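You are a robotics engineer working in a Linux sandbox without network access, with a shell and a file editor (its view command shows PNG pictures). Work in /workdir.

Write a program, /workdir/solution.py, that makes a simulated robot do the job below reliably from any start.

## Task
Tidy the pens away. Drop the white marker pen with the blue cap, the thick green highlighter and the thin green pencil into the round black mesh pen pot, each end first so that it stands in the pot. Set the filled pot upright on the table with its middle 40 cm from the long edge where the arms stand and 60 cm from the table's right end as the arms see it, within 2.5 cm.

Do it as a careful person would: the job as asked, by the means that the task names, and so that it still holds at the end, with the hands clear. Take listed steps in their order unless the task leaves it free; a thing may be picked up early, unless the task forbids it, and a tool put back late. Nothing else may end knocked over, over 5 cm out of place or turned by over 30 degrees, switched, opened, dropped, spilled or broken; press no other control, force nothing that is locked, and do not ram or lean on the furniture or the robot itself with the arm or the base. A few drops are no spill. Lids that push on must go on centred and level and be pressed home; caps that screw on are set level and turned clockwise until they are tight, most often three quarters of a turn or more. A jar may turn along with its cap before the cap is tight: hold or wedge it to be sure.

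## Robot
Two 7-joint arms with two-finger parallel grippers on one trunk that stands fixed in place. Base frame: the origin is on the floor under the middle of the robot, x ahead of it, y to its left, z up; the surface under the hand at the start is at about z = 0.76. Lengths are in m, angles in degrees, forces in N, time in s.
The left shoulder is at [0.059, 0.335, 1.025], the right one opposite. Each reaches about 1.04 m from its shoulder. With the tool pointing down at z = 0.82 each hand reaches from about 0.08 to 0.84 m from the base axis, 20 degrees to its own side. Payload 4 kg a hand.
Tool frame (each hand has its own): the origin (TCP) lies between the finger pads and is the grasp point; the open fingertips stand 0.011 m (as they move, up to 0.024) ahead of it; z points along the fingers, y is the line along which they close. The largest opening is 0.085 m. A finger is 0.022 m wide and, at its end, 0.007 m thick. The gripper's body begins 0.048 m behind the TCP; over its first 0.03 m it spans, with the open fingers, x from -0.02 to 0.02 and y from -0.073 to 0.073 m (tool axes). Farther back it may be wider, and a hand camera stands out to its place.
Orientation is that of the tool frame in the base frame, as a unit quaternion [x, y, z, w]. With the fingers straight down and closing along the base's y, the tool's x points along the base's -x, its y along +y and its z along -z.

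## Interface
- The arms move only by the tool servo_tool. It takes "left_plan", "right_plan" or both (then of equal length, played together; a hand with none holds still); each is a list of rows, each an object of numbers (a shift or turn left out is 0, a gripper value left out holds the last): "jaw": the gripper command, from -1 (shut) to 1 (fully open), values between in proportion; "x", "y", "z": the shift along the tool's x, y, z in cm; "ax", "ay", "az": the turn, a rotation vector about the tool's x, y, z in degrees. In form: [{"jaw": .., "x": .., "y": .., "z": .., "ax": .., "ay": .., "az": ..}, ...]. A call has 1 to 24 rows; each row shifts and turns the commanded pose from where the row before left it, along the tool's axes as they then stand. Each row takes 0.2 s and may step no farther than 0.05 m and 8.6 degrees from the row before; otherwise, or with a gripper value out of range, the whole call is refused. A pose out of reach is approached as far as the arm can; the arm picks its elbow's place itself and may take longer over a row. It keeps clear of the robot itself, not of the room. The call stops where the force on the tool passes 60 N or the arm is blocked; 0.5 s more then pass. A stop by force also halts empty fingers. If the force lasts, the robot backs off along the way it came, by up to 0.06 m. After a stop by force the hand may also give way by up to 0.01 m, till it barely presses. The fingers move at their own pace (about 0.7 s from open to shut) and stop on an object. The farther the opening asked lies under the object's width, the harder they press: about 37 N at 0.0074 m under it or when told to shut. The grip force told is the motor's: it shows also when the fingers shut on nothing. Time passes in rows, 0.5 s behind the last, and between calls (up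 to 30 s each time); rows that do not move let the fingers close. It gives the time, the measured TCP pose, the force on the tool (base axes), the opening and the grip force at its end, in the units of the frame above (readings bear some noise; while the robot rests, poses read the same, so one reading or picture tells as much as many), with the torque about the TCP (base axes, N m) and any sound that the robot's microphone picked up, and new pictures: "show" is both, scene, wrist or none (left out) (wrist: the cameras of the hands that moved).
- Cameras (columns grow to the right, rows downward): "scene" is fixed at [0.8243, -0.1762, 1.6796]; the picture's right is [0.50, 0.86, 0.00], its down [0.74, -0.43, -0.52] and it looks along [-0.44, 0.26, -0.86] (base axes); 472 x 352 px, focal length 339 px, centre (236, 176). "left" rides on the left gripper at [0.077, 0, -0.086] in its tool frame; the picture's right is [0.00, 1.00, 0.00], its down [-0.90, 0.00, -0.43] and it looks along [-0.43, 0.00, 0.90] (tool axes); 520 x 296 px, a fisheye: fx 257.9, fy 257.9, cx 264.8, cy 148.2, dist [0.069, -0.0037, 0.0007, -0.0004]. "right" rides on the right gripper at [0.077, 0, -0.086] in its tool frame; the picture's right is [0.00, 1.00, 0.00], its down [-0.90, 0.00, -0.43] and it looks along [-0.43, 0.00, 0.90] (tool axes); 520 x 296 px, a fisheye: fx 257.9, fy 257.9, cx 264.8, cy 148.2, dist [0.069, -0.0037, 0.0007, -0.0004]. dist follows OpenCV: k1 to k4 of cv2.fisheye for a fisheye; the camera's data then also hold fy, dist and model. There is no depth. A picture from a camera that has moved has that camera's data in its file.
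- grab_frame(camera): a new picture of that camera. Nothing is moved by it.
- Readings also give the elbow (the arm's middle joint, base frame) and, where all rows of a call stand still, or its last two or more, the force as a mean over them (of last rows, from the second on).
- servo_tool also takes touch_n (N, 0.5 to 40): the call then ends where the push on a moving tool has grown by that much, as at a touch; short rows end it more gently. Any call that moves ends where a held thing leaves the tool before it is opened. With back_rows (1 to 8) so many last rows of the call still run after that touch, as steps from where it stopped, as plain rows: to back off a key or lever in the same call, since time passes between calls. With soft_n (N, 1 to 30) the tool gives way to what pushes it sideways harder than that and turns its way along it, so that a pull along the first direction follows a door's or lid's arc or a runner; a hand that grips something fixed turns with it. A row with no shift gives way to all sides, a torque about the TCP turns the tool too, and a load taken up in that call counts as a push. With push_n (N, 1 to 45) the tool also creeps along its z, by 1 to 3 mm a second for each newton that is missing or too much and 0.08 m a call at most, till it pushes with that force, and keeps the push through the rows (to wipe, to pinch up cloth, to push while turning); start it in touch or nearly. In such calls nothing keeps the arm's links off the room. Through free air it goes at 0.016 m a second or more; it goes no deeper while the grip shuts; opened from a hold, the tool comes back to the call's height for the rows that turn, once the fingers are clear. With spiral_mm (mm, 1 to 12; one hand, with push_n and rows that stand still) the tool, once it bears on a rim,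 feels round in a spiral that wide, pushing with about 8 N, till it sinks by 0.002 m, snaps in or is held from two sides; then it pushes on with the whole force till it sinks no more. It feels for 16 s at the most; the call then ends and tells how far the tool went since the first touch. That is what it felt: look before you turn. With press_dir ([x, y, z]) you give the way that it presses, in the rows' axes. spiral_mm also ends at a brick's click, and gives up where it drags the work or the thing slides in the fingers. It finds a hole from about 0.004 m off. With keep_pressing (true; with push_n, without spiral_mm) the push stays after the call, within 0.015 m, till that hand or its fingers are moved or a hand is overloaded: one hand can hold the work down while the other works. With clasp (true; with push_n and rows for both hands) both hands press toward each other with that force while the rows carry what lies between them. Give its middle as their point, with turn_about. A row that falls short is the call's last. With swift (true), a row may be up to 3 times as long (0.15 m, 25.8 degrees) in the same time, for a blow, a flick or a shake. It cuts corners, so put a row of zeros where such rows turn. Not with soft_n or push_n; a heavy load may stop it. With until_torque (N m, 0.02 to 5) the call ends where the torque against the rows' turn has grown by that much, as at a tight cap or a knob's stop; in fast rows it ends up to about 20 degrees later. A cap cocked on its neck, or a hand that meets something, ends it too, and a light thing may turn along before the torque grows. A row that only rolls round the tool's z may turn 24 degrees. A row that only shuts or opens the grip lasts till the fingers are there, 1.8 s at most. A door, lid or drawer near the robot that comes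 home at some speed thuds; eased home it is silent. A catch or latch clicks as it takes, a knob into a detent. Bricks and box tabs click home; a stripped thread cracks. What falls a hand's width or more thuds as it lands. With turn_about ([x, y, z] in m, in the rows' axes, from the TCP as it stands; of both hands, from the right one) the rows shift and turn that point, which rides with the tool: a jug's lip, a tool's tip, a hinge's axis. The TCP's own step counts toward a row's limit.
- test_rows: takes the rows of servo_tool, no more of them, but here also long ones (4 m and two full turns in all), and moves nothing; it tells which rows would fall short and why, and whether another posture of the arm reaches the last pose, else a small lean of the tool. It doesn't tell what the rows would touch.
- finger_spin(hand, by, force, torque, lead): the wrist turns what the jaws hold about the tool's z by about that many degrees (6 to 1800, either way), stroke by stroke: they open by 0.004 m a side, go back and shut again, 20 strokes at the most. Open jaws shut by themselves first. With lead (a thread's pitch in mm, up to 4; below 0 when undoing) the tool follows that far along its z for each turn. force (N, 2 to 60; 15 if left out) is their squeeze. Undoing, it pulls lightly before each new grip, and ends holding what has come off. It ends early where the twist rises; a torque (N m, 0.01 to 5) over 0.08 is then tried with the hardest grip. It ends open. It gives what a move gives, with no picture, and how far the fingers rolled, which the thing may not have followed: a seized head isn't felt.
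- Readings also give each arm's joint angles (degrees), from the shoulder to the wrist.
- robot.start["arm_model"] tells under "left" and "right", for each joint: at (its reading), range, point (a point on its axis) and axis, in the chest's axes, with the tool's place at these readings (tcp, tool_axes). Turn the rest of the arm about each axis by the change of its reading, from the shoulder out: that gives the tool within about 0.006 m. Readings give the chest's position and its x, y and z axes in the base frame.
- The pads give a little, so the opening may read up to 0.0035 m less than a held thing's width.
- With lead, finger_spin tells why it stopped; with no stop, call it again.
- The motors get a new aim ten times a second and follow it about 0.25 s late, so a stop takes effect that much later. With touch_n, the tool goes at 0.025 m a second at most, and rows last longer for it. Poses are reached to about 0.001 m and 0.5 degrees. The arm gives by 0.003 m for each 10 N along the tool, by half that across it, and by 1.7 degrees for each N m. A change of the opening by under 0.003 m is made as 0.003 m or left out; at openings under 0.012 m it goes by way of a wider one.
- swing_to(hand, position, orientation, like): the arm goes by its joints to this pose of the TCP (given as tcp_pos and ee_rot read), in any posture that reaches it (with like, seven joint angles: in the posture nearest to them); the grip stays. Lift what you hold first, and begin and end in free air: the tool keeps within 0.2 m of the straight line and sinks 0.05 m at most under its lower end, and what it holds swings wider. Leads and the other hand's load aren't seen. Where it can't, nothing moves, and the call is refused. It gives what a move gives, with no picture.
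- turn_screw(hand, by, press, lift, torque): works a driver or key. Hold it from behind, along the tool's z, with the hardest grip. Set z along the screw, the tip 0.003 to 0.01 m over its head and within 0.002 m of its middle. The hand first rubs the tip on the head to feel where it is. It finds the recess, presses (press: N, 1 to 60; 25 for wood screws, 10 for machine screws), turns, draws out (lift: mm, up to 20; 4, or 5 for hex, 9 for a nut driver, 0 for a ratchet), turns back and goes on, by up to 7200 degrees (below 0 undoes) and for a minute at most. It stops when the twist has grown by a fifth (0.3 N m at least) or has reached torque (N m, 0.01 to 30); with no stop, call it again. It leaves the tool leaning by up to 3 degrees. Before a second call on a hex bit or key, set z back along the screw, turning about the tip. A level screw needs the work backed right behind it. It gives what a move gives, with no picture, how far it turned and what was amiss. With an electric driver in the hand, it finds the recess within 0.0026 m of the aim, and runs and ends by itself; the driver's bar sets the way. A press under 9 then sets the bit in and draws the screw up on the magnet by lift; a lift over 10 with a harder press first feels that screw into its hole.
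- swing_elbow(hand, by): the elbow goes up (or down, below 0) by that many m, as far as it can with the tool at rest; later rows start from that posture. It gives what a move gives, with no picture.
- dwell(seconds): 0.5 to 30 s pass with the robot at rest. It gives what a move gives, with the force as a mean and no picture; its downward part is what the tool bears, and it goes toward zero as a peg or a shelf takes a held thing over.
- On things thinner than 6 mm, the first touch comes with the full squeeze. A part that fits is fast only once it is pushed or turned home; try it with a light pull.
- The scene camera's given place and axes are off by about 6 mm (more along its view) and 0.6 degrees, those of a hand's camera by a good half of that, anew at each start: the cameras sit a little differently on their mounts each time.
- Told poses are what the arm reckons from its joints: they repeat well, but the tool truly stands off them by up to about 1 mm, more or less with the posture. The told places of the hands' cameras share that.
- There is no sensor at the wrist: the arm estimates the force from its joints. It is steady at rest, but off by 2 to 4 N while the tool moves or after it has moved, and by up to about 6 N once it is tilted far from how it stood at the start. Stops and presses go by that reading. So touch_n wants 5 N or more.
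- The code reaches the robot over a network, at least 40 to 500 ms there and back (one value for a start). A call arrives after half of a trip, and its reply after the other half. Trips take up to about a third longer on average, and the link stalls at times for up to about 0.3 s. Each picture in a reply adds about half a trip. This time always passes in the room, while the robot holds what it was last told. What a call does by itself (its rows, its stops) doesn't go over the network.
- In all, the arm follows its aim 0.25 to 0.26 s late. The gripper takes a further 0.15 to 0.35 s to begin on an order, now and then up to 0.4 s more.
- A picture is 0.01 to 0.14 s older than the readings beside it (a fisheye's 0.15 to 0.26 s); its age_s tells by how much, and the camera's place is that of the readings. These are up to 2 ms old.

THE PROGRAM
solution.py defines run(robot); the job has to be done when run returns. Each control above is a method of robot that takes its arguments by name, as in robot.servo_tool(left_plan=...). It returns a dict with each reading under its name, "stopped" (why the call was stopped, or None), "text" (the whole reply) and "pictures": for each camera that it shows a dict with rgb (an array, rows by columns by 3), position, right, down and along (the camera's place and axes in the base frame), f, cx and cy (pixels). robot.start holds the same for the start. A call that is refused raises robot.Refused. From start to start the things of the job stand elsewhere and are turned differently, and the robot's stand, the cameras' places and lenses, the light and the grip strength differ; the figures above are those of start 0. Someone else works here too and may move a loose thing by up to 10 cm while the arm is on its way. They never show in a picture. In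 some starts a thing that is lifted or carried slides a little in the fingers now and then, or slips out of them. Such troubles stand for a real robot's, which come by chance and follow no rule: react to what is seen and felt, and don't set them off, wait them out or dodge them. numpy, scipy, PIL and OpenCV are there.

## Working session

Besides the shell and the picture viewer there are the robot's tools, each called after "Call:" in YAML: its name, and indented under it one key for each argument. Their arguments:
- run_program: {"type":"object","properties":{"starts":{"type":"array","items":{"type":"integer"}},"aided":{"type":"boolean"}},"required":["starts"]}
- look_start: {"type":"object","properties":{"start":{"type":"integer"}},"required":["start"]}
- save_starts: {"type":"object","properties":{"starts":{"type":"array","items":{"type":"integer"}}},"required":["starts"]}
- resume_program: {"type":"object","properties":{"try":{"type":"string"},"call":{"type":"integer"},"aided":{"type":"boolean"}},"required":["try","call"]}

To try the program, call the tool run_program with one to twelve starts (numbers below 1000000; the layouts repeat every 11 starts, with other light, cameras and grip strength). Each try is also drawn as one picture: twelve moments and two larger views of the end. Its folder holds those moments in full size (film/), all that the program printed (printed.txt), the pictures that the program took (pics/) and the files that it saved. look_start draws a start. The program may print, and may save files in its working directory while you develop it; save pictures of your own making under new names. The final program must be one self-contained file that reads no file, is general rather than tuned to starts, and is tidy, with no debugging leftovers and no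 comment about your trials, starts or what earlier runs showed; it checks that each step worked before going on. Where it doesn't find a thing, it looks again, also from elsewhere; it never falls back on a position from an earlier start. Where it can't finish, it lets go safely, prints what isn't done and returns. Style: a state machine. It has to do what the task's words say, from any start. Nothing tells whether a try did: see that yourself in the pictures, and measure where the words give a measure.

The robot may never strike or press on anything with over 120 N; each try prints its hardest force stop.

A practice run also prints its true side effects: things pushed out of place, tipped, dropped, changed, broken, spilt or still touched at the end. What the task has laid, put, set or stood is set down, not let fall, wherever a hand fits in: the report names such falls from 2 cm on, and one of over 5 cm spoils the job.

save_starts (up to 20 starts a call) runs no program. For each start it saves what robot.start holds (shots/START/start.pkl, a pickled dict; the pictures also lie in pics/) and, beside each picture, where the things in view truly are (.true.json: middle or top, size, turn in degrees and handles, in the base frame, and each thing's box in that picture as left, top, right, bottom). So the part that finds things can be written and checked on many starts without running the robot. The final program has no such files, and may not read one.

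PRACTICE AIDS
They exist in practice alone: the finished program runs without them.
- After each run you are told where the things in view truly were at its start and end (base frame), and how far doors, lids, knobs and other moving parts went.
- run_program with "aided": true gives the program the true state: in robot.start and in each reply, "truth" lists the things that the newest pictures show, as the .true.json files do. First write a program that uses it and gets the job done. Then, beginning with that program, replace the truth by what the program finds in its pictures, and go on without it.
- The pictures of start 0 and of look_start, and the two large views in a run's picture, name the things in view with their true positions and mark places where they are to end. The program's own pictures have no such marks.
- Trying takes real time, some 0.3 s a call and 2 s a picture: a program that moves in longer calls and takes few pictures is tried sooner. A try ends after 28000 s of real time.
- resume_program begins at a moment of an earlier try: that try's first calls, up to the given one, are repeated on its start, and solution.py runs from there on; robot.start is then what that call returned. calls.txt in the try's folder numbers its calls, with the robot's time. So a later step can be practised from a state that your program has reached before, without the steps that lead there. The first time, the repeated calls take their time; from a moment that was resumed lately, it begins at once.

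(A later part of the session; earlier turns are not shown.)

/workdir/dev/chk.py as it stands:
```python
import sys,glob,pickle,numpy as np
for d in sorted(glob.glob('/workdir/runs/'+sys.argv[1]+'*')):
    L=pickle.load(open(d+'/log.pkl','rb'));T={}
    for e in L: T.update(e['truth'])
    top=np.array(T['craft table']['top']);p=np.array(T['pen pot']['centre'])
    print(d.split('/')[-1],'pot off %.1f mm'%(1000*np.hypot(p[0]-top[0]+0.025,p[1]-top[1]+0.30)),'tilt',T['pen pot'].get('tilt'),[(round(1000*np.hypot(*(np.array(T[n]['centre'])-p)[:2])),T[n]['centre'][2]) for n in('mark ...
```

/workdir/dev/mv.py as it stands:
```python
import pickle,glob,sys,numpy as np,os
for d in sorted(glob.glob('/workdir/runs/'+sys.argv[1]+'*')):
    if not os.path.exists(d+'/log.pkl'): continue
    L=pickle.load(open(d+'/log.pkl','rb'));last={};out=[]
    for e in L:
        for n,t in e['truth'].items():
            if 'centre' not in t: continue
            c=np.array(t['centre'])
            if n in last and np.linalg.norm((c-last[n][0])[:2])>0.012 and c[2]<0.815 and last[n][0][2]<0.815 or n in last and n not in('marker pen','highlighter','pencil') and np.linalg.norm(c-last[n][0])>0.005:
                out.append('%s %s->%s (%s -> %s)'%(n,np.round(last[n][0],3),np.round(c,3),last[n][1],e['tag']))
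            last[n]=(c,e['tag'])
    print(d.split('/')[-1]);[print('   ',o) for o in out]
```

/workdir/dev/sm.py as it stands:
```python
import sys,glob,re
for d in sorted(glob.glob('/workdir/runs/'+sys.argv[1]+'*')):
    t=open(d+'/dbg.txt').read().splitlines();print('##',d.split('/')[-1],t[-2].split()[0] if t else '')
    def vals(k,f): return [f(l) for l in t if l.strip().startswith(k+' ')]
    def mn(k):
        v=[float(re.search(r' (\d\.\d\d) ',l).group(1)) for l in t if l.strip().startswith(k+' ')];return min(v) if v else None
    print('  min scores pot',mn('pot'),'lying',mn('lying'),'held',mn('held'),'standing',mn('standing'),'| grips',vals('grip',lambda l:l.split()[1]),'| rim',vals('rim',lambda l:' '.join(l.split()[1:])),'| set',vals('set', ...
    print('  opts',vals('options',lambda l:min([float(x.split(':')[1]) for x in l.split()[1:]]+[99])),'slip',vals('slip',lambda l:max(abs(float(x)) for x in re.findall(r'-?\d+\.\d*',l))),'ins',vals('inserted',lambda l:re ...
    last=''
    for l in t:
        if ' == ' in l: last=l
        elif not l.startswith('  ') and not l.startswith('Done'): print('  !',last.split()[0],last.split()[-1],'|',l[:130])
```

Call:
run_program:
  starts: [21,26,27,28,29,30]
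  aided: true

```text
start 21: the program ran to its end; ended at 592 s after 263 calls; force stops 0; side effects: none; picture: runs/017_start21/film.png
truly, at the start (base frame, m): marker pen middle [0.292, 0.218, 0.769], turned -110.0 degrees; pen pot middle [0.378, -0.084, 0.809], turned -174.0 degrees; highlighter middle [0.407, -0.216, 0.768], turned 102.0 degrees; pencil middle [0.551, 0.008, 0.764], turned 169.0 degrees; craft table top [0.645, 0.2, 0.76], turned -90.0 degrees; ink roller middle [0.567, -0.27, 0.767], turned -90.0 degrees; eraser middle [0.32, -0.31, 0.766], turned -90.0 degrees; heat tool switch middle [0.655, -0.386, 0.815], turned to -12.0 degrees (shut -12.0, open 12.0); craft heat tool middle [0.596, -0.385, 0.785], turned -90.0 degrees; rubber roller middle [0.635, -0.27, 0.776], turned to 1.8 degrees (shut 0.0, open 360.0); embosser lever middle [0.567, -0.59, 0.875], turned to -0.0 degrees (shut 0.0, open 33.0)
truly, at the end (base frame, m): marker pen middle [0.62, -0.125, 0.832], turned -103.0 degrees; pen pot middle [0.617, -0.103, 0.809], turned -128.0 degrees; highlighter middle [0.637, -0.108, 0.825], turned 177.0 degrees; pencil middle [0.63, -0.093, 0.836], turned 41.0 degrees; craft table top [0.645, 0.2, 0.76], turned -90.0 degrees; embosser lever middle [0.567, -0.59, 0.875], turned to -0.0 degrees (shut 0.0, open 33.0); eraser middle [0.32, -0.31, 0.766], turned -90.0 degrees; craft heat tool middle [0.596, -0.385, 0.785], turned -90.0 degrees; embosser die middle [0.61, -0.59, 0.783], slid to -0.0 (shut 0.0, open 0.008); seal embosser middle [0.587, -0.59, 0.803], turned -90.0 degrees; heat tool switch middle [0.655, -0.386, 0.815], turned to -12.0 degrees (shut -12.0, open 12.0); blue ink pad middle [0.595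, 0.308, 0.768], turned -59.0 degrees; ink roller middle [0.567, -0.27, 0.767], turned -90.0 degrees
truly, parts that move: heat tool switch turns from -12 (shut) to 12 (open) degrees: -12 at the start, -12 to -12 on the way, -12 at the end; rubber roller turns from 0 (shut) to 360 (open) degrees: 1.8 at the start, 1.8 to 1.8 on the way, 1.8 at the end; embosser lever turns from 0 (shut) to 33 (open) degrees: -0 at the start, -0 to -0 on the way, -0 at the end; embosser die slides from 0 (shut) to 8 (open) mm: -0 at the start, -0 to -0 on the way, -0 at the end
The marker has moved.
grasp_pen: left hand: stopped in row 6 (left hand): the held thing left the tool; the commanded pose is now th
grasp_pen: right hand: stopped in row 4 (right hand): the held thing left the tool; the commanded pose is now 
Done: the three pens stand in the pot, and the pot is on its spot.

start 26: the program ran to its end; ended at 459 s after 179 calls; force stops 0; side effects: none; picture: runs/017_start26/film.png
truly, at the start (base frame, m): marker pen middle [0.257, -0.098, 0.769], turned 104.0 degrees; pen pot middle [0.526, -0.166, 0.809], turned -26.0 degrees; highlighter middle [0.477, 0.216, 0.768], turned 88.0 degrees; pencil middle [0.294, 0.198, 0.764], turned 1.0 degrees; craft table top [0.645, 0.2, 0.76], turned -90.0 degrees; ink roller middle [0.567, -0.27, 0.767], turned -90.0 degrees; eraser middle [0.32, -0.31, 0.766], turned -90.0 degrees; rubber roller middle [0.635, -0.27, 0.776], turned to 1.8 degrees (shut 0.0, open 360.0); blending tool for blue ink middle [0.603, 0.094, 0.773], turned -84.0 degrees
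truly, at the end (base frame, m): marker pen middle [0.609, -0.122, 0.831], turned -169.0 degrees; pen pot middle [0.621, -0.099, 0.809], turned -30.0 degrees; highlighter middle [0.6, -0.095, 0.825], turned -74.0 degrees; pencil middle [0.624, -0.075, 0.842], turned 74.0 degrees; craft table top [0.645, 0.2, 0.76], turned -90.0 degrees; embosser lever middle [0.567, -0.59, 0.875], turned to -0.0 degrees (shut 0.0, open 33.0); eraser middle [0.32, -0.31, 0.766], turned -90.0 degrees; blank white card middle [0.575, 0.525, 0.761], its own corners [[0.503, 0.575, 0.76], [0.508, 0.467, 0.76], [0.648, 0.475, 0.76], [0.642, 0.582, 0.76]], 100% lying open; craft heat tool middle [0.596, -0.385, 0.785], turned -90.0 degrees; embosser die middle [0.61, -0.59, 0.783], slid to -0.0 (shut 0.0, open 0.008); seal embosser middle [0.587, -0.59, 0.803], turned -90.0 degrees; heat tool switch middle [0.655, -0.386, 0.815], turned to -12.0 degrees (shut -12.0, open 12.0); cream card middle [0.57, 0.665, 0.761], its own corners [[0.502, 0.721, 0.76], [0.498, 0.613, 0.76], [0.638, 0.608, 0.76], [0.642, 0.716, 0.76]], 100% lying open; ink roller middle [0.567, -0.27, 0.767], turned -90.0 degrees; blue ink pad middle [0.595, 0.308, 0.768], turned -59.0 degrees
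truly, parts that move: rubber roller turns from 0 (shut) to 360 (open) degrees: 1.8 at the start, 1.8 to 1.8 on the way, 1.8 at the end; embosser lever turns from 0 (shut) to 33 (open) degrees: -0 at the start, -0 to -0 on the way, -0 at the end; embosser die slides from 0 (shut) to 8 (open) mm: -0 at the start, -0 to -0 on the way, -0 at the end; heat tool switch turns from -12 (shut) to 12 (open) degrees: -12 at the start, -12 to -12 on the way, -12 at the end
aim_pen: right hand: stopped in row 5 (left hand): the held thing left the tool; the commanded pose is now the
Done: the three pens stand in the pot, and the pot is on its spot.

start 27: the program ran to its end; ended at 563 s after 228 calls; force stops 0; side effects: none; picture: runs/017_start27/film.png
truly, at the start (base frame, m): marker pen middle [0.517, 0.051, 0.769], turned -175.0 degrees; pen pot middle [0.7, -0.042, 0.809], turned -179.0 degrees; highlighter middle [0.734, -0.217, 0.768], turned -46.0 degrees; pencil middle [0.369, 0.186, 0.764], turned 28.0 degrees; craft table top [0.695, 0.15, 0.76], turned -90.0 degrees; eraser middle [0.37, -0.36, 0.766], turned -90.0 degrees; ink roller middle [0.617, -0.32, 0.767], turned -90.0 degrees; rubber roller middle [0.684, -0.32, 0.776], turned to 1.8 degrees (shut 0.0, open 360.0); craft heat tool middle [0.646, -0.435, 0.785], turned -90.0 degrees; heat tool switch middle [0.705, -0.436, 0.815], turned to -12.0 degrees (shut -12.0, open 12.0); white card with a blue corner middle [0.639, 0.126, 0.761], its own corners [[0.57, 0.181, 0.76], [0.569, 0.073, 0.76], [0.709, 0.072, 0.76], [0.709, 0.18, 0.76]], 100% lying open; blue ink pad middle [0.645, 0.258, 0.768], turned -59.0 degrees; blending tool for blue ink middle [0.653, 0.044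, 0.773], turned -84.0 degrees; embosser lever middle [0.617, -0.64, 0.875], turned to -0.0 degrees (shut 0.0, open 33.0); blue foam pad middle [0.692, 0.049, 0.779], turned -84.0 degrees
truly, at the end (base frame, m): marker pen middle [0.664, -0.144, 0.826], turned -154.0 degrees; pen pot middle [0.671, -0.148, 0.809], turned 177.0 degrees; highlighter middle [0.662, -0.16, 0.821], turned 130.0 degrees; pencil middle [0.687, -0.142, 0.836], turned 35.0 degrees; craft table top [0.695, 0.15, 0.76], turned -90.0 degrees; embosser lever middle [0.617, -0.64, 0.875], turned to -0.0 degrees (shut 0.0, open 33.0); eraser middle [0.37, -0.36, 0.766], turned -90.0 degrees; craft heat tool middle [0.646, -0.435, 0.785], turned -90.0 degrees; heat tool switch middle [0.705, -0.436, 0.815], turned to -12.0 degrees (shut -12.0, open 12.0); ink roller middle [0.617, -0.32, 0.767], turned -90.0 degrees; embosser die middle [0.66, -0.64, 0.783], slid to -0.0 (shut 0.0, open 0.008); seal embosser middle [0.637, -0.64, 0.803], turned -90.0 degrees
truly, parts that move: rubber roller turns from 0 (shut) to 360 (open) degrees: 1.8 at the start, 1.8 to 1.8 on the way, 1.8 at the end; heat tool switch turns from -12 (shut) to 12 (open) degrees: -12 at the start, -12 to -12 on the way, -12 at the end; embosser lever turns from 0 (shut) to 33 (open) degrees: -0 at the start, -0 to -0 on the way, -0 at the end; embosser die slides from 0 (shut) to 8 (open) mm: -0 at the start, -0 to -0 on the way, -0 at the end
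carry_pen: left hand: stopped in row 22 (left hand): the held thing left the tool; the commanded pose is now t
The pencil has moved.
The pencil has moved.
Done: the three pens stand in the pot, and the pot is on its spot.

start 28: the program ran to its end; ended at 434 s after 165 calls; force stops 0; side effects: none; picture: runs/017_start28/film.png
truly, at the start (base frame, m): marker pen middle [0.372, 0.109, 0.769], turned 92.0 degrees; pen pot middle [0.512, -0.168, 0.809], turned -82.0 degrees; highlighter middle [0.66, 0.018, 0.768], turned 161.0 degrees; pencil middle [0.459, 0.329, 0.764], turned 34.0 degrees; craft table top [0.695, 0.2, 0.76], turned -90.0 degrees; eraser middle [0.37, -0.31, 0.766], turned -90.0 degrees; ink roller middle [0.617, -0.27, 0.767], turned -90.0 degrees
truly, at the end (base frame, m): marker pen middle [0.688, -0.082, 0.831], turned 22.0 degrees; pen pot middle [0.671, -0.1, 0.809], turned -132.0 degrees; highlighter middle [0.662, -0.076, 0.825], turned 30.0 degrees; pencil middle [0.659, -0.111, 0.835], turned 65.0 degrees; craft table top [0.695, 0.2, 0.76], turned -90.0 degrees; embosser lever middle [0.617, -0.59, 0.875], turned to -0.0 degrees (shut 0.0, open 33.0); eraser middle [0.37, -0.31, 0.766], turned -90.0 degrees; craft heat tool middle [0.646, -0.385, 0.785], turned -90.0 degrees; embosser die middle [0.66, -0.59, 0.783], slid to -0.0 (shut 0.0, open 0.008); seal embosser middle [0.637, -0.59, 0.803], turned -90.0 degrees; heat tool switch middle [0.705, -0.386, 0.815], turned to -12.0 degrees (shut -12.0, open 12.0); ink roller middle [0.617, -0.27, 0.767], turned -90.0 degrees
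truly, parts that move: embosser lever turns from 0 (shut) to 33 (open) degrees: -0 at the start, -0 to -0 on the way, -0 at the end; embosser die slides from 0 (shut) to 8 (open) mm: -0 at the start, -0 to -0 on the way, -0 at the end; heat tool switch turns from -12 (shut) to 12 (open) degrees: -12 at the start, -12 to -12 on the way, -12 at the end; rubber roller turns from 0 (shut) to 360 (open) degrees: 1.8 at the start, 1.8 to 1.8 on the way, 1.8 at the end
Done: the three pens stand in the pot, and the pot is on its spot.

start 29: the program ran to its end; ended at 415 s after 165 calls; force stops 0; side effects: none; picture: runs/017_start29/film.png
truly, at the start (base frame, m): marker pen middle [0.306, -0.1, 0.769], turned -68.0 degrees; pen pot middle [0.439, -0.052, 0.809], turned -19.0 degrees; highlighter middle [0.566, -0.084, 0.768], turned -41.0 degrees; pencil middle [0.288, 0.126, 0.764], turned 165.0 degrees; craft table top [0.645, 0.15, 0.76], turned -90.0 degrees; eraser middle [0.32, -0.36, 0.766], turned -90.0 degrees; ink roller middle [0.567, -0.32, 0.767], turned -90.0 degrees; white card with a blue corner middle [0.589, 0.127, 0.761], its own corners [[0.52, 0.181, 0.76], [0.519, 0.073, 0.76], [0.659, 0.072, 0.76], [0.659, 0.18, 0.76]], 100% lying open
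truly, at the end (base frame, m): marker pen middle [0.629, -0.152, 0.825], turned -57.0 degrees; pen pot middle [0.619, -0.151, 0.809], turned -19.0 degrees; highlighter middle [0.615, -0.165, 0.823], turned -145.0 degrees; pencil middle [0.611, -0.135, 0.836], turned -95.0 degrees; embosser lever middle [0.568, -0.64, 0.875], turned to -0.0 degrees (shut 0.0, open 33.0); eraser middle [0.32, -0.36, 0.766], turned -90.0 degrees; blank white card middle [0.575, 0.475, 0.761], its own corners [[0.502, 0.525, 0.76], [0.508, 0.417, 0.76], [0.648, 0.425, 0.76], [0.642, 0.533, 0.76]], 100% lying open; craft heat tool middle [0.596, -0.435, 0.785], turned -90.0 degrees; heat tool switch middle [0.655, -0.436, 0.815], turned to -12.0 degrees (shut -12.0, open 12.0); cream card middle [0.57, 0.615, 0.761], its own corners [[0.502, 0.671, 0.76], [0.498, 0.563, 0.76], [0.638, 0.559, 0.76], [0.642, 0.667, 0.76]], 100% lying open; ink roller middle [0.567, -0.32, 0.767], turned -90.0 degrees; embosser die middle [0.61, -0.64, 0.783], slid to -0.0 (shut 0.0, open 0.008); seal embosser middle [0.587, -0.64, 0.803], turned -90.0 degrees; rubber roller middle [0.635, -0.32, 0.776], turned to 1.8 degrees (shut 0.0, open 360.0); blue ink pad middle [0.595, 0.258, 0.768], turned -59.0 degrees
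truly, parts that move: embosser lever turns from 0 (shut) to 33 (open) degrees: -0 at the start, -0 to -0 on the way, -0 at the end; heat tool switch turns from -12 (shut) to 12 (open) degrees: -12 at the start, -12 to -12 on the way, -12 at the end; embosser die slides from 0 (shut) to 8 (open) mm: -0 at the start, -0 to -0 on the way, -0 at the end; rubber roller turns from 0 (shut) to 360 (open) degrees: 1.8 at the start, 1.8 to 1.8 on the way, 1.8 at the end
Done: the three pens stand in the pot, and the pot is on its spot.

start 30: the program ran to its end; ended at 681 s after 314 calls; force stops 0; side effects: none; picture: runs/017_start30/film.png
truly, at the start (base frame, m): marker pen middle [0.316, 0.074, 0.769], turned 82.0 degrees; pen pot middle [0.464, -0.145, 0.809], turned -169.0 degrees; highlighter middle [0.55, 0.067, 0.768], turned -97.0 degrees; pencil middle [0.528, -0.043, 0.764], turned 5.0 degrees; craft table top [0.695, 0.15, 0.76], turned -90.0 degrees; eraser middle [0.37, -0.36, 0.766], turned -90.0 degrees; ink roller middle [0.617, -0.32, 0.767], turned -90.0 degrees; rubber roller middle [0.684, -0.32, 0.776], turned to 1.8 degrees (shut 0.0, open 360.0); craft heat tool middle [0.646, -0.435, 0.785], turned -90.0 degrees; heat tool switch middle [0.705, -0.436, 0.815], turned to -12.0 degrees (shut -12.0, open 12.0); embosser lever middle [0.617, -0.64, 0.875], turned to -0.0 degrees (shut 0.0, open 33.0)
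truly, at the end (base frame, m): marker pen middle [0.686, -0.131, 0.831], turned 27.0 degrees; pen pot middle [0.672, -0.147, 0.809], turned -165.0 degrees; highlighter middle [0.666, -0.123, 0.825], turned -33.0 degrees; pencil middle [0.662, -0.162, 0.836], turned -151.0 degrees; craft table top [0.695, 0.15, 0.76], turned -90.0 degrees; embosser lever middle [0.617, -0.64, 0.875], turned to -0.0 degrees (shut 0.0, open 33.0); eraser middle [0.37, -0.36, 0.766], turned -90.0 degrees; blank white card middle [0.625, 0.475, 0.761], its own corners [[0.553, 0.525, 0.76], [0.558, 0.417, 0.76], [0.698, 0.425, 0.76], [0.692, 0.532, 0.76]], 100% lying open; craft heat tool middle [0.646, -0.435, 0.785], turned -90.0 degrees; heat tool switch middle [0.705, -0.436, 0.815], turned to -12.0 degrees (shut -12.0, open 12.0); ink roller middle [0.617, -0.32, 0.767], turned -90.0 degrees; cream card middle [0.62, 0.615, 0.761], its own corners [[0.552, 0.671, 0.76], [0.548, 0.563, 0.76], [0.688, 0.558, 0.76], [0.692, 0.666, 0.76]], 100% lying open; embosser die middle [0.66, -0.64, 0.783], slid to -0.0 (shut 0.0, open 0.008); seal embosser middle [0.637, -0.64, 0.803], turned -90.0 degrees
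truly, parts that move: rubber roller turns from 0 (shut) to 360 (open) degrees: 1.8 at the start, 1.8 to 1.8 on the way, 1.8 at the end; heat tool switch turns from -12 (shut) to 12 (open) degrees: -12 at the start, -12 to -12 on the way, -12 at the end; embosser lever turns from 0 (shut) to 33 (open) degrees: -0 at the start, -0 to -0 on the way, -0 at the end; embosser die slides from 0 (shut) to 8 (open) mm: -0 at the start, -0 to -0 on the way, -0 at the end
grasp_pen: left hand: stopped in row 4 (left hand): the held thing left the tool; the commanded pose is now th
The marker has moved.
grasp_pen: right hand: stopped in row 7 (right hand): the held thing left the tool; the commanded pose is now 
grasp_pen: left hand: stopped in row 6 (left hand): the held thing left the tool; the commanded pose is now th
Done: the three pens stand in the pot, and the pot is on its spot.
```

```bash
cd /workdir && python dev/sm.py 017 && python dev/chk.py 017
```

```text
## 017_start21 576
  min scores pot 0.62 lying 0.75 held 0.61 standing 0.53 | grips ['0.0167', '0.0167', '0.0157', '0.0076', '0.0076', '0.0072'] | rim ['left 50 1.13 0.79 1.5'] | set ['2.8']
  opts [2.6, 2.3, 2.5, 5.1, 4.3, 5.0] slip [2.1, 1.0, 2.3] ins ['-0.5', '-0.3', '0.7'] down ['0.', '0.', '-0.8', '0.6', '0.8']
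  ! 60 marker | The marker has moved.
  ! 78 marker | grasp_pen: left hand: stopped in row 6 (left hand): the held thing left the tool; the commanded pose is now the measured one
  ! 306 pencil | grasp_pen: right hand: stopped in row 4 (right hand): the held thing left the tool; the commanded pose is now the measured one
## 017_start26 452
  min scores pot 0.43 lying 0.86 held 0.71 standing 0.65 | grips ['0.0199', '0.0155', '0.0076', '0.0048'] | rim ['right 0 2.72 2.72 3.67'] | set ['0.0']
  opts [5.2, 3.6, 4.1] slip [1.7, 2.5] ins ['-0.7', '-0.1'] down ['0.2', '0.', '0.7']
  ! 92 marker | aim_pen: right hand: stopped in row 5 (left hand): the held thing left the tool; the commanded pose is now the measured one
## 017_start27 556
  min scores pot 0.63 lying 0.79 held 0.61 standing 0.62 | grips ['0.0201', '0.0161', '0.0077', '0.0077', '0.0071'] | rim ['right 0 2.57 2.43 3.6'] | set ['11.4']
  opts [2.3, 4.2, 4.3, 4.6, 4.9, 4.8] slip [2.8, 1.0, 1.5] ins ['-0.4', '-0.4', '-0.2'] down ['0.3', '-0.9', '0.8', '1.5']
  ! 253 pencil | carry_pen: left hand: stopped in row 22 (left hand): the held thing left the tool; the commanded pose is now the measured one
  ! 353 pencil | The pencil has moved.
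  ! 381 pencil | The pencil has moved.
## 017_start28 420
  min scores pot 0.68 lying 0.82 held 0.67 standing 0.41 | grips ['0.0168', '0.0168', '0.0074', '0.0062'] | rim ['right -50 0.88 0.53 1.43'] | set ['0.2']
  opts [2.1, 4.5, 4.6] slip [0.8, 2.9, 4.3] ins ['0.2', '-0.6', '0.1'] down ['-0.4', '-0.2', '0.4']
## 017_start29 408
  min scores pot 0.58 lying 0.78 held 0.68 standing 0.54 | grips ['0.02', '0.0168', '0.0076', '0.0044'] | rim ['right 0 0.65 0.65 1.05'] | set ['-0.4']
  opts [2.1, 8.3, 4.0] slip [0.8, 1.0, 1.3] ins ['-2.', '-0.9', '0.3'] down ['0.', '-0.1', '0.3']
## 017_start30 674
  min scores pot 0.58 lying 0.6 held 0.66 standing 0.35 | grips ['0.0167', '0.0167', '0.0167', '0.0155', '0.0167', '0.0065', '0.0059'] | rim ['right 0 1.48 1.48 2.07'] | set ['0.1']
  opts [2.7, 2.9, 3.2, 3.6, 4.0, 3.9, 6.8] slip [0.9, 2.2, 1.5] ins ['-0.2', '0.3', '0.3'] down ['0.5', '-0.2', '-0.5', '-0.7', '0.3', '0.9']
  ! 62 marker | grasp_pen: left hand: stopped in row 4 (left hand): the held thing left the tool; the commanded pose is now the measured one
  ! 142 marker | The marker has moved.
  ! 258 highlighter | grasp_pen: right hand: stopped in row 7 (right hand): the held thing left the tool; the commanded pose is now the measured one
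  ! 356 highlighter | grasp_pen: left hand: stopped in row 6 (left hand): the held thing left the tool; the commanded pose is now the measured one
017_start21 pot off 4.2 mm tilt 0 [(22, 0.832), (21, 0.825), (16, 0.836)]
017_start26 pot off 1.4 mm tilt 0 [(26, 0.831), (21, 0.825), (24, 0.842)]
017_start27 pot off 2.2 mm tilt 0 [(8, 0.826), (15, 0.821), (17, 0.836)]
017_start28 pot off 1.0 mm tilt 0 [(25, 0.831), (26, 0.825), (16, 0.835)]
017_start29 pot off 1.4 mm tilt 0 [(10, 0.825), (15, 0.823), (18, 0.836)]
017_start30 pot off 3.6 mm tilt 0 [(21, 0.831), (25, 0.825), (18, 0.836)]
```

View /workdir/runs/017_start27/film.png

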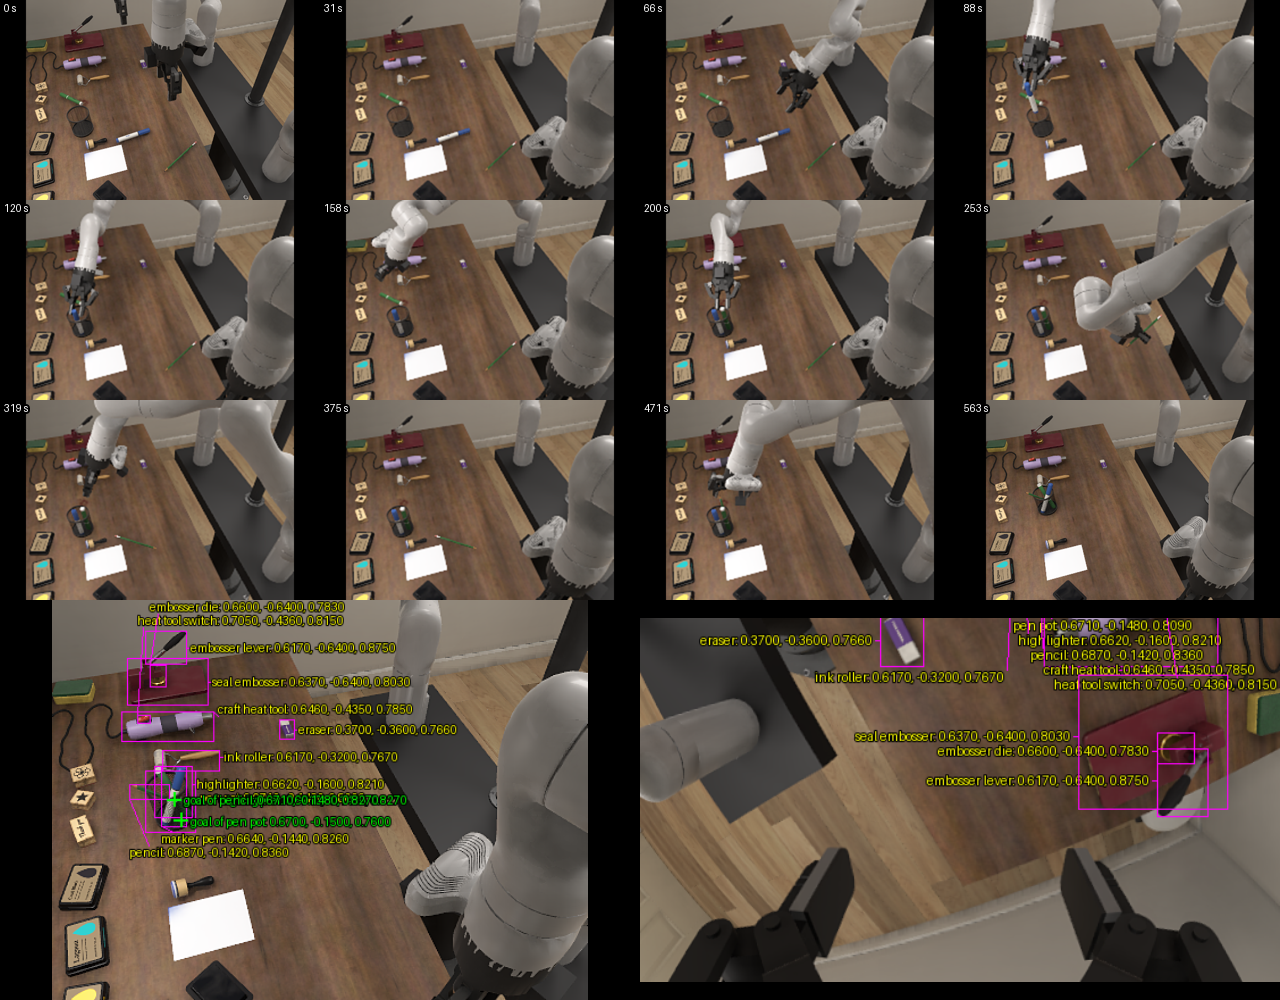

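```bash
cd /workdir && awk '/^25[0-9] ==/{f=1} f' runs/017_start27/dbg.txt | head -80 | cut -c1-170; python dev/mv.py 017 2>&1 | tail -30
```

```text
253 == carry_pen pencil
   [stopped 258.5] stopped in row 22 (left hand): the held thing left the tool; the commanded pose is now the measured one
carry_pen: left hand: stopped in row 22 (left hand): the held thing left the tool; the commanded pose is now the measured one
258 == recover pencil
260 == survey pencil
   pot 0.76 [ 0.701 -0.041] err [1.4 0.6]
   lying pencil 0.90 [0.516 0.08  0.764] ax [-0.8  0.6  0. ] err [0 0 0]
312 == inspect_pot pencil
   pot 0.86 [ 0.7  -0.04] err [-0.2  1.6]
   pot 0.87 [ 0.7  -0.04] err [-0.1  1.7]
   pot 0.77 [ 0.701 -0.042] err [0.5 0.1]
   standing marker 0.66 [ 0.706 -0.02   0.837] ax [ 0.06 -0.03  1.  ] err [-1  3  6]
   standing highlighter 0.69 [ 0.679 -0.035  0.826] ax [-0. -0. -1.] err [1 1 1]
341 == choose_step pencil
348 == reach_for_pen pencil
   options r2:4.6 r14:6.8 l6:8.2 l14:8.5
353 == grasp_pen pencil
   lying pencil 0.92 [0.515 0.079 0.764] ax [-0.8  0.6  0. ] err [-1 -1  0]
   glance 0.32 4.0
   lying pencil 0.86 [0.513 0.081 0.764] ax [-0.8  0.6  0. ] err [-3  1  0]
   glance 0.14 78.3
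   lying pencil 0.80 [0.507 0.083 0.764] ax [ 0.79 -0.61  0.  ] err [-9  3  0]
   glance 0.05 82.2
The pencil has moved.
360 == choose_step pencil
375 == reach_for_pen pencil
   options r6:7.0 r10:4.9 l6:8.7 l14:8.6
381 == grasp_pen pencil
   lying pencil 0.90 [0.515 0.079 0.764] ax [-0.81  0.59  0.  ] err [-1 -1  0]
   glance 0.28 4.7
The pencil has moved.
381 == choose_step pencil
393 == reach_for_pen pencil
   options r2:4.8 r14:6.9 l6:8.1 l14:9.0
399 == grasp_pen pencil
   lying pencil 0.92 [0.515 0.079 0.764] ax [-0.81  0.59  0.  ] err [-1 -1  0]
   glance 0.32 6.8
   lying pencil 0.85 [0.513 0.081 0.764] ax [-0.81  0.59  0.  ] err [-3  1  0]
   glance 0.14 79.0
   lying pencil 0.79 [0.513 0.079 0.764] ax [-0.8   0.61  0.  ] err [-3 -1  0]
   glance 0.05 86.0
   [stopped 409.7] stopped in row 7 (right hand): the force on the tool changed by as much as was asked; the commanded pose now lies on the row's line, as far along as th
   down [-0.1 -0.4  1.5]
   grip 0.0077 [0.3, 0.8, 3.2]
416 == carry_pen pencil
420 == aim_pen pencil
   held pencil 0.75 [ 0.677 -0.053  1.024] ax [ 0.01 -0.01  1.  ] err [-1  2  3]
   pot 0.76 [ 0.7   -0.041] err [0.1 1.2]
428 == insert_pen pencil
   held pencil 0.73 [ 0.677 -0.052  0.962] ax [-0.01  0.03  1.  ] err [-1  2  2]
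   pot 0.73 [ 0.7   -0.043] err [-0.2 -1.5]
   slip [ 1.2  1.5 -0.3]
   inserted [ 0.3 -0.  -0.2]
   glance 0.53 2.8
436 == release_pen pencil
446 == inspect_pot pencil
   pot 0.72 [ 0.7   -0.043] err [ 0.4 -0.6]
   pot 0.79 [ 0.7   -0.043] err [-0.2 -1.2]
   pot 0.80 [ 0.701 -0.042] err [ 0.6 -0.4]
   standing marker 0.71 [ 0.706 -0.021  0.836] ax [ 0.05 -0.01  1.  ] err [-1  2  5]
   standing highlighter 0.66 [ 0.679 -0.035  0.826] ax [-0.01 -0.01 -1.  ] err [1 1 1]
   standing pencil 0.62 [ 0.677 -0.054  0.852] ax [-0.01  0.02  1.  ] err [0 0 2]
472 == choose_step pencil
487 == reach_for_pot 
   rim right 0 2.57 2.43 3.6
492 == grasp_pot 
   pot 0.78 [ 0.7   -0.045] err [ 0.5 -2.7]
   pot 0.74 [ 0.699 -0.041] err [-0.6  1. ]
   grip 0.0071 [0.8, -3.2, -0.7]
508 == carry_pot 
   [stopped 518.9] stopped in row 4 (right hand): the force on the tool changed by as much as was asked; the commanded pose now lies on the row's line, as far along as th
   [stopped 520.5] stopped in row 4 (right hand): the force on the tool changed by as much as was asked; the commanded pose now lies on the row's line, as far along as th
   set 11.4 [0.7, -2.2, -0.2]
525 == inspect_pot 
   pot 0.74 [ 0.67  -0.148] err [-0.7  0.5]
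   pot 0.90 [ 0.671 -0.149] err [-0.3 -1.1]
   pot 0.87 [ 0.671 -0.149] err [-0.  -1.2]
   standing marker 0.68 [ 0.66  -0.145  0.83 ] ax [-0.43 -0.26  0.87] err [-4 -1  4]
   standing highlighter 0.63 [ 0.662 -0.16   0.823] ax [-0.32  0.35 -0.88] err [0 0 2]
   standing pencil 0.66 [ 0.688 -0.143  0.836] ax [0.46 0.33 0.82] err [ 1 -1  0]
017_start21
    marker pen [0.292 0.218 0.769]->[0.343 0.198 0.769] (grasp_pen l 64 -> grasp_pen l 65)
    pen pot [ 0.378 -0.084  0.809]->[ 0.617 -0.103  0.809] (grasp_pot l 517 -> inspect_pot l 551)
017_start26
    pen pot [ 0.526 -0.166  0.809]->[ 0.621 -0.099  0.809] (grasp_pot r 395 -> inspect_pot r 423)
017_start27
    pencil [0.369 0.186 0.764]->[0.516 0.08  0.764] (grasp_pen l 244 -> survey r 270)
    pen pot [ 0.7   -0.042  0.809]->[ 0.671 -0.148  0.809] (grasp_pot r 503 -> inspect_pot r 532)
017_start28
    pen pot [ 0.512 -0.168  0.809]->[ 0.671 -0.1    0.809] (grasp_pot r 360 -> inspect_pot r 390)
017_start29
    pen pot [ 0.439 -0.052  0.809]->[ 0.619 -0.151  0.809] (grasp_pot r 350 -> inspect_pot r 382)
017_start30
    marker pen [0.315 0.071 0.769]->[0.307 0.01  0.769] (grasp_pen l 146 -> grasp_pen l 148)
    highlighter [0.547 0.062 0.768]->[0.553 0.074 0.769] (grasp_pen l 362 -> survey r 379)
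    white card with a blue corner [0.639 0.126 0.761]->[0.631 0.125 0.761] (grasp_pen l 362 -> survey r 387)
    pen pot [ 0.464 -0.145  0.809]->[ 0.672 -0.147  0.809] (grasp_pot r 625 -> inspect_pot r 655)
```

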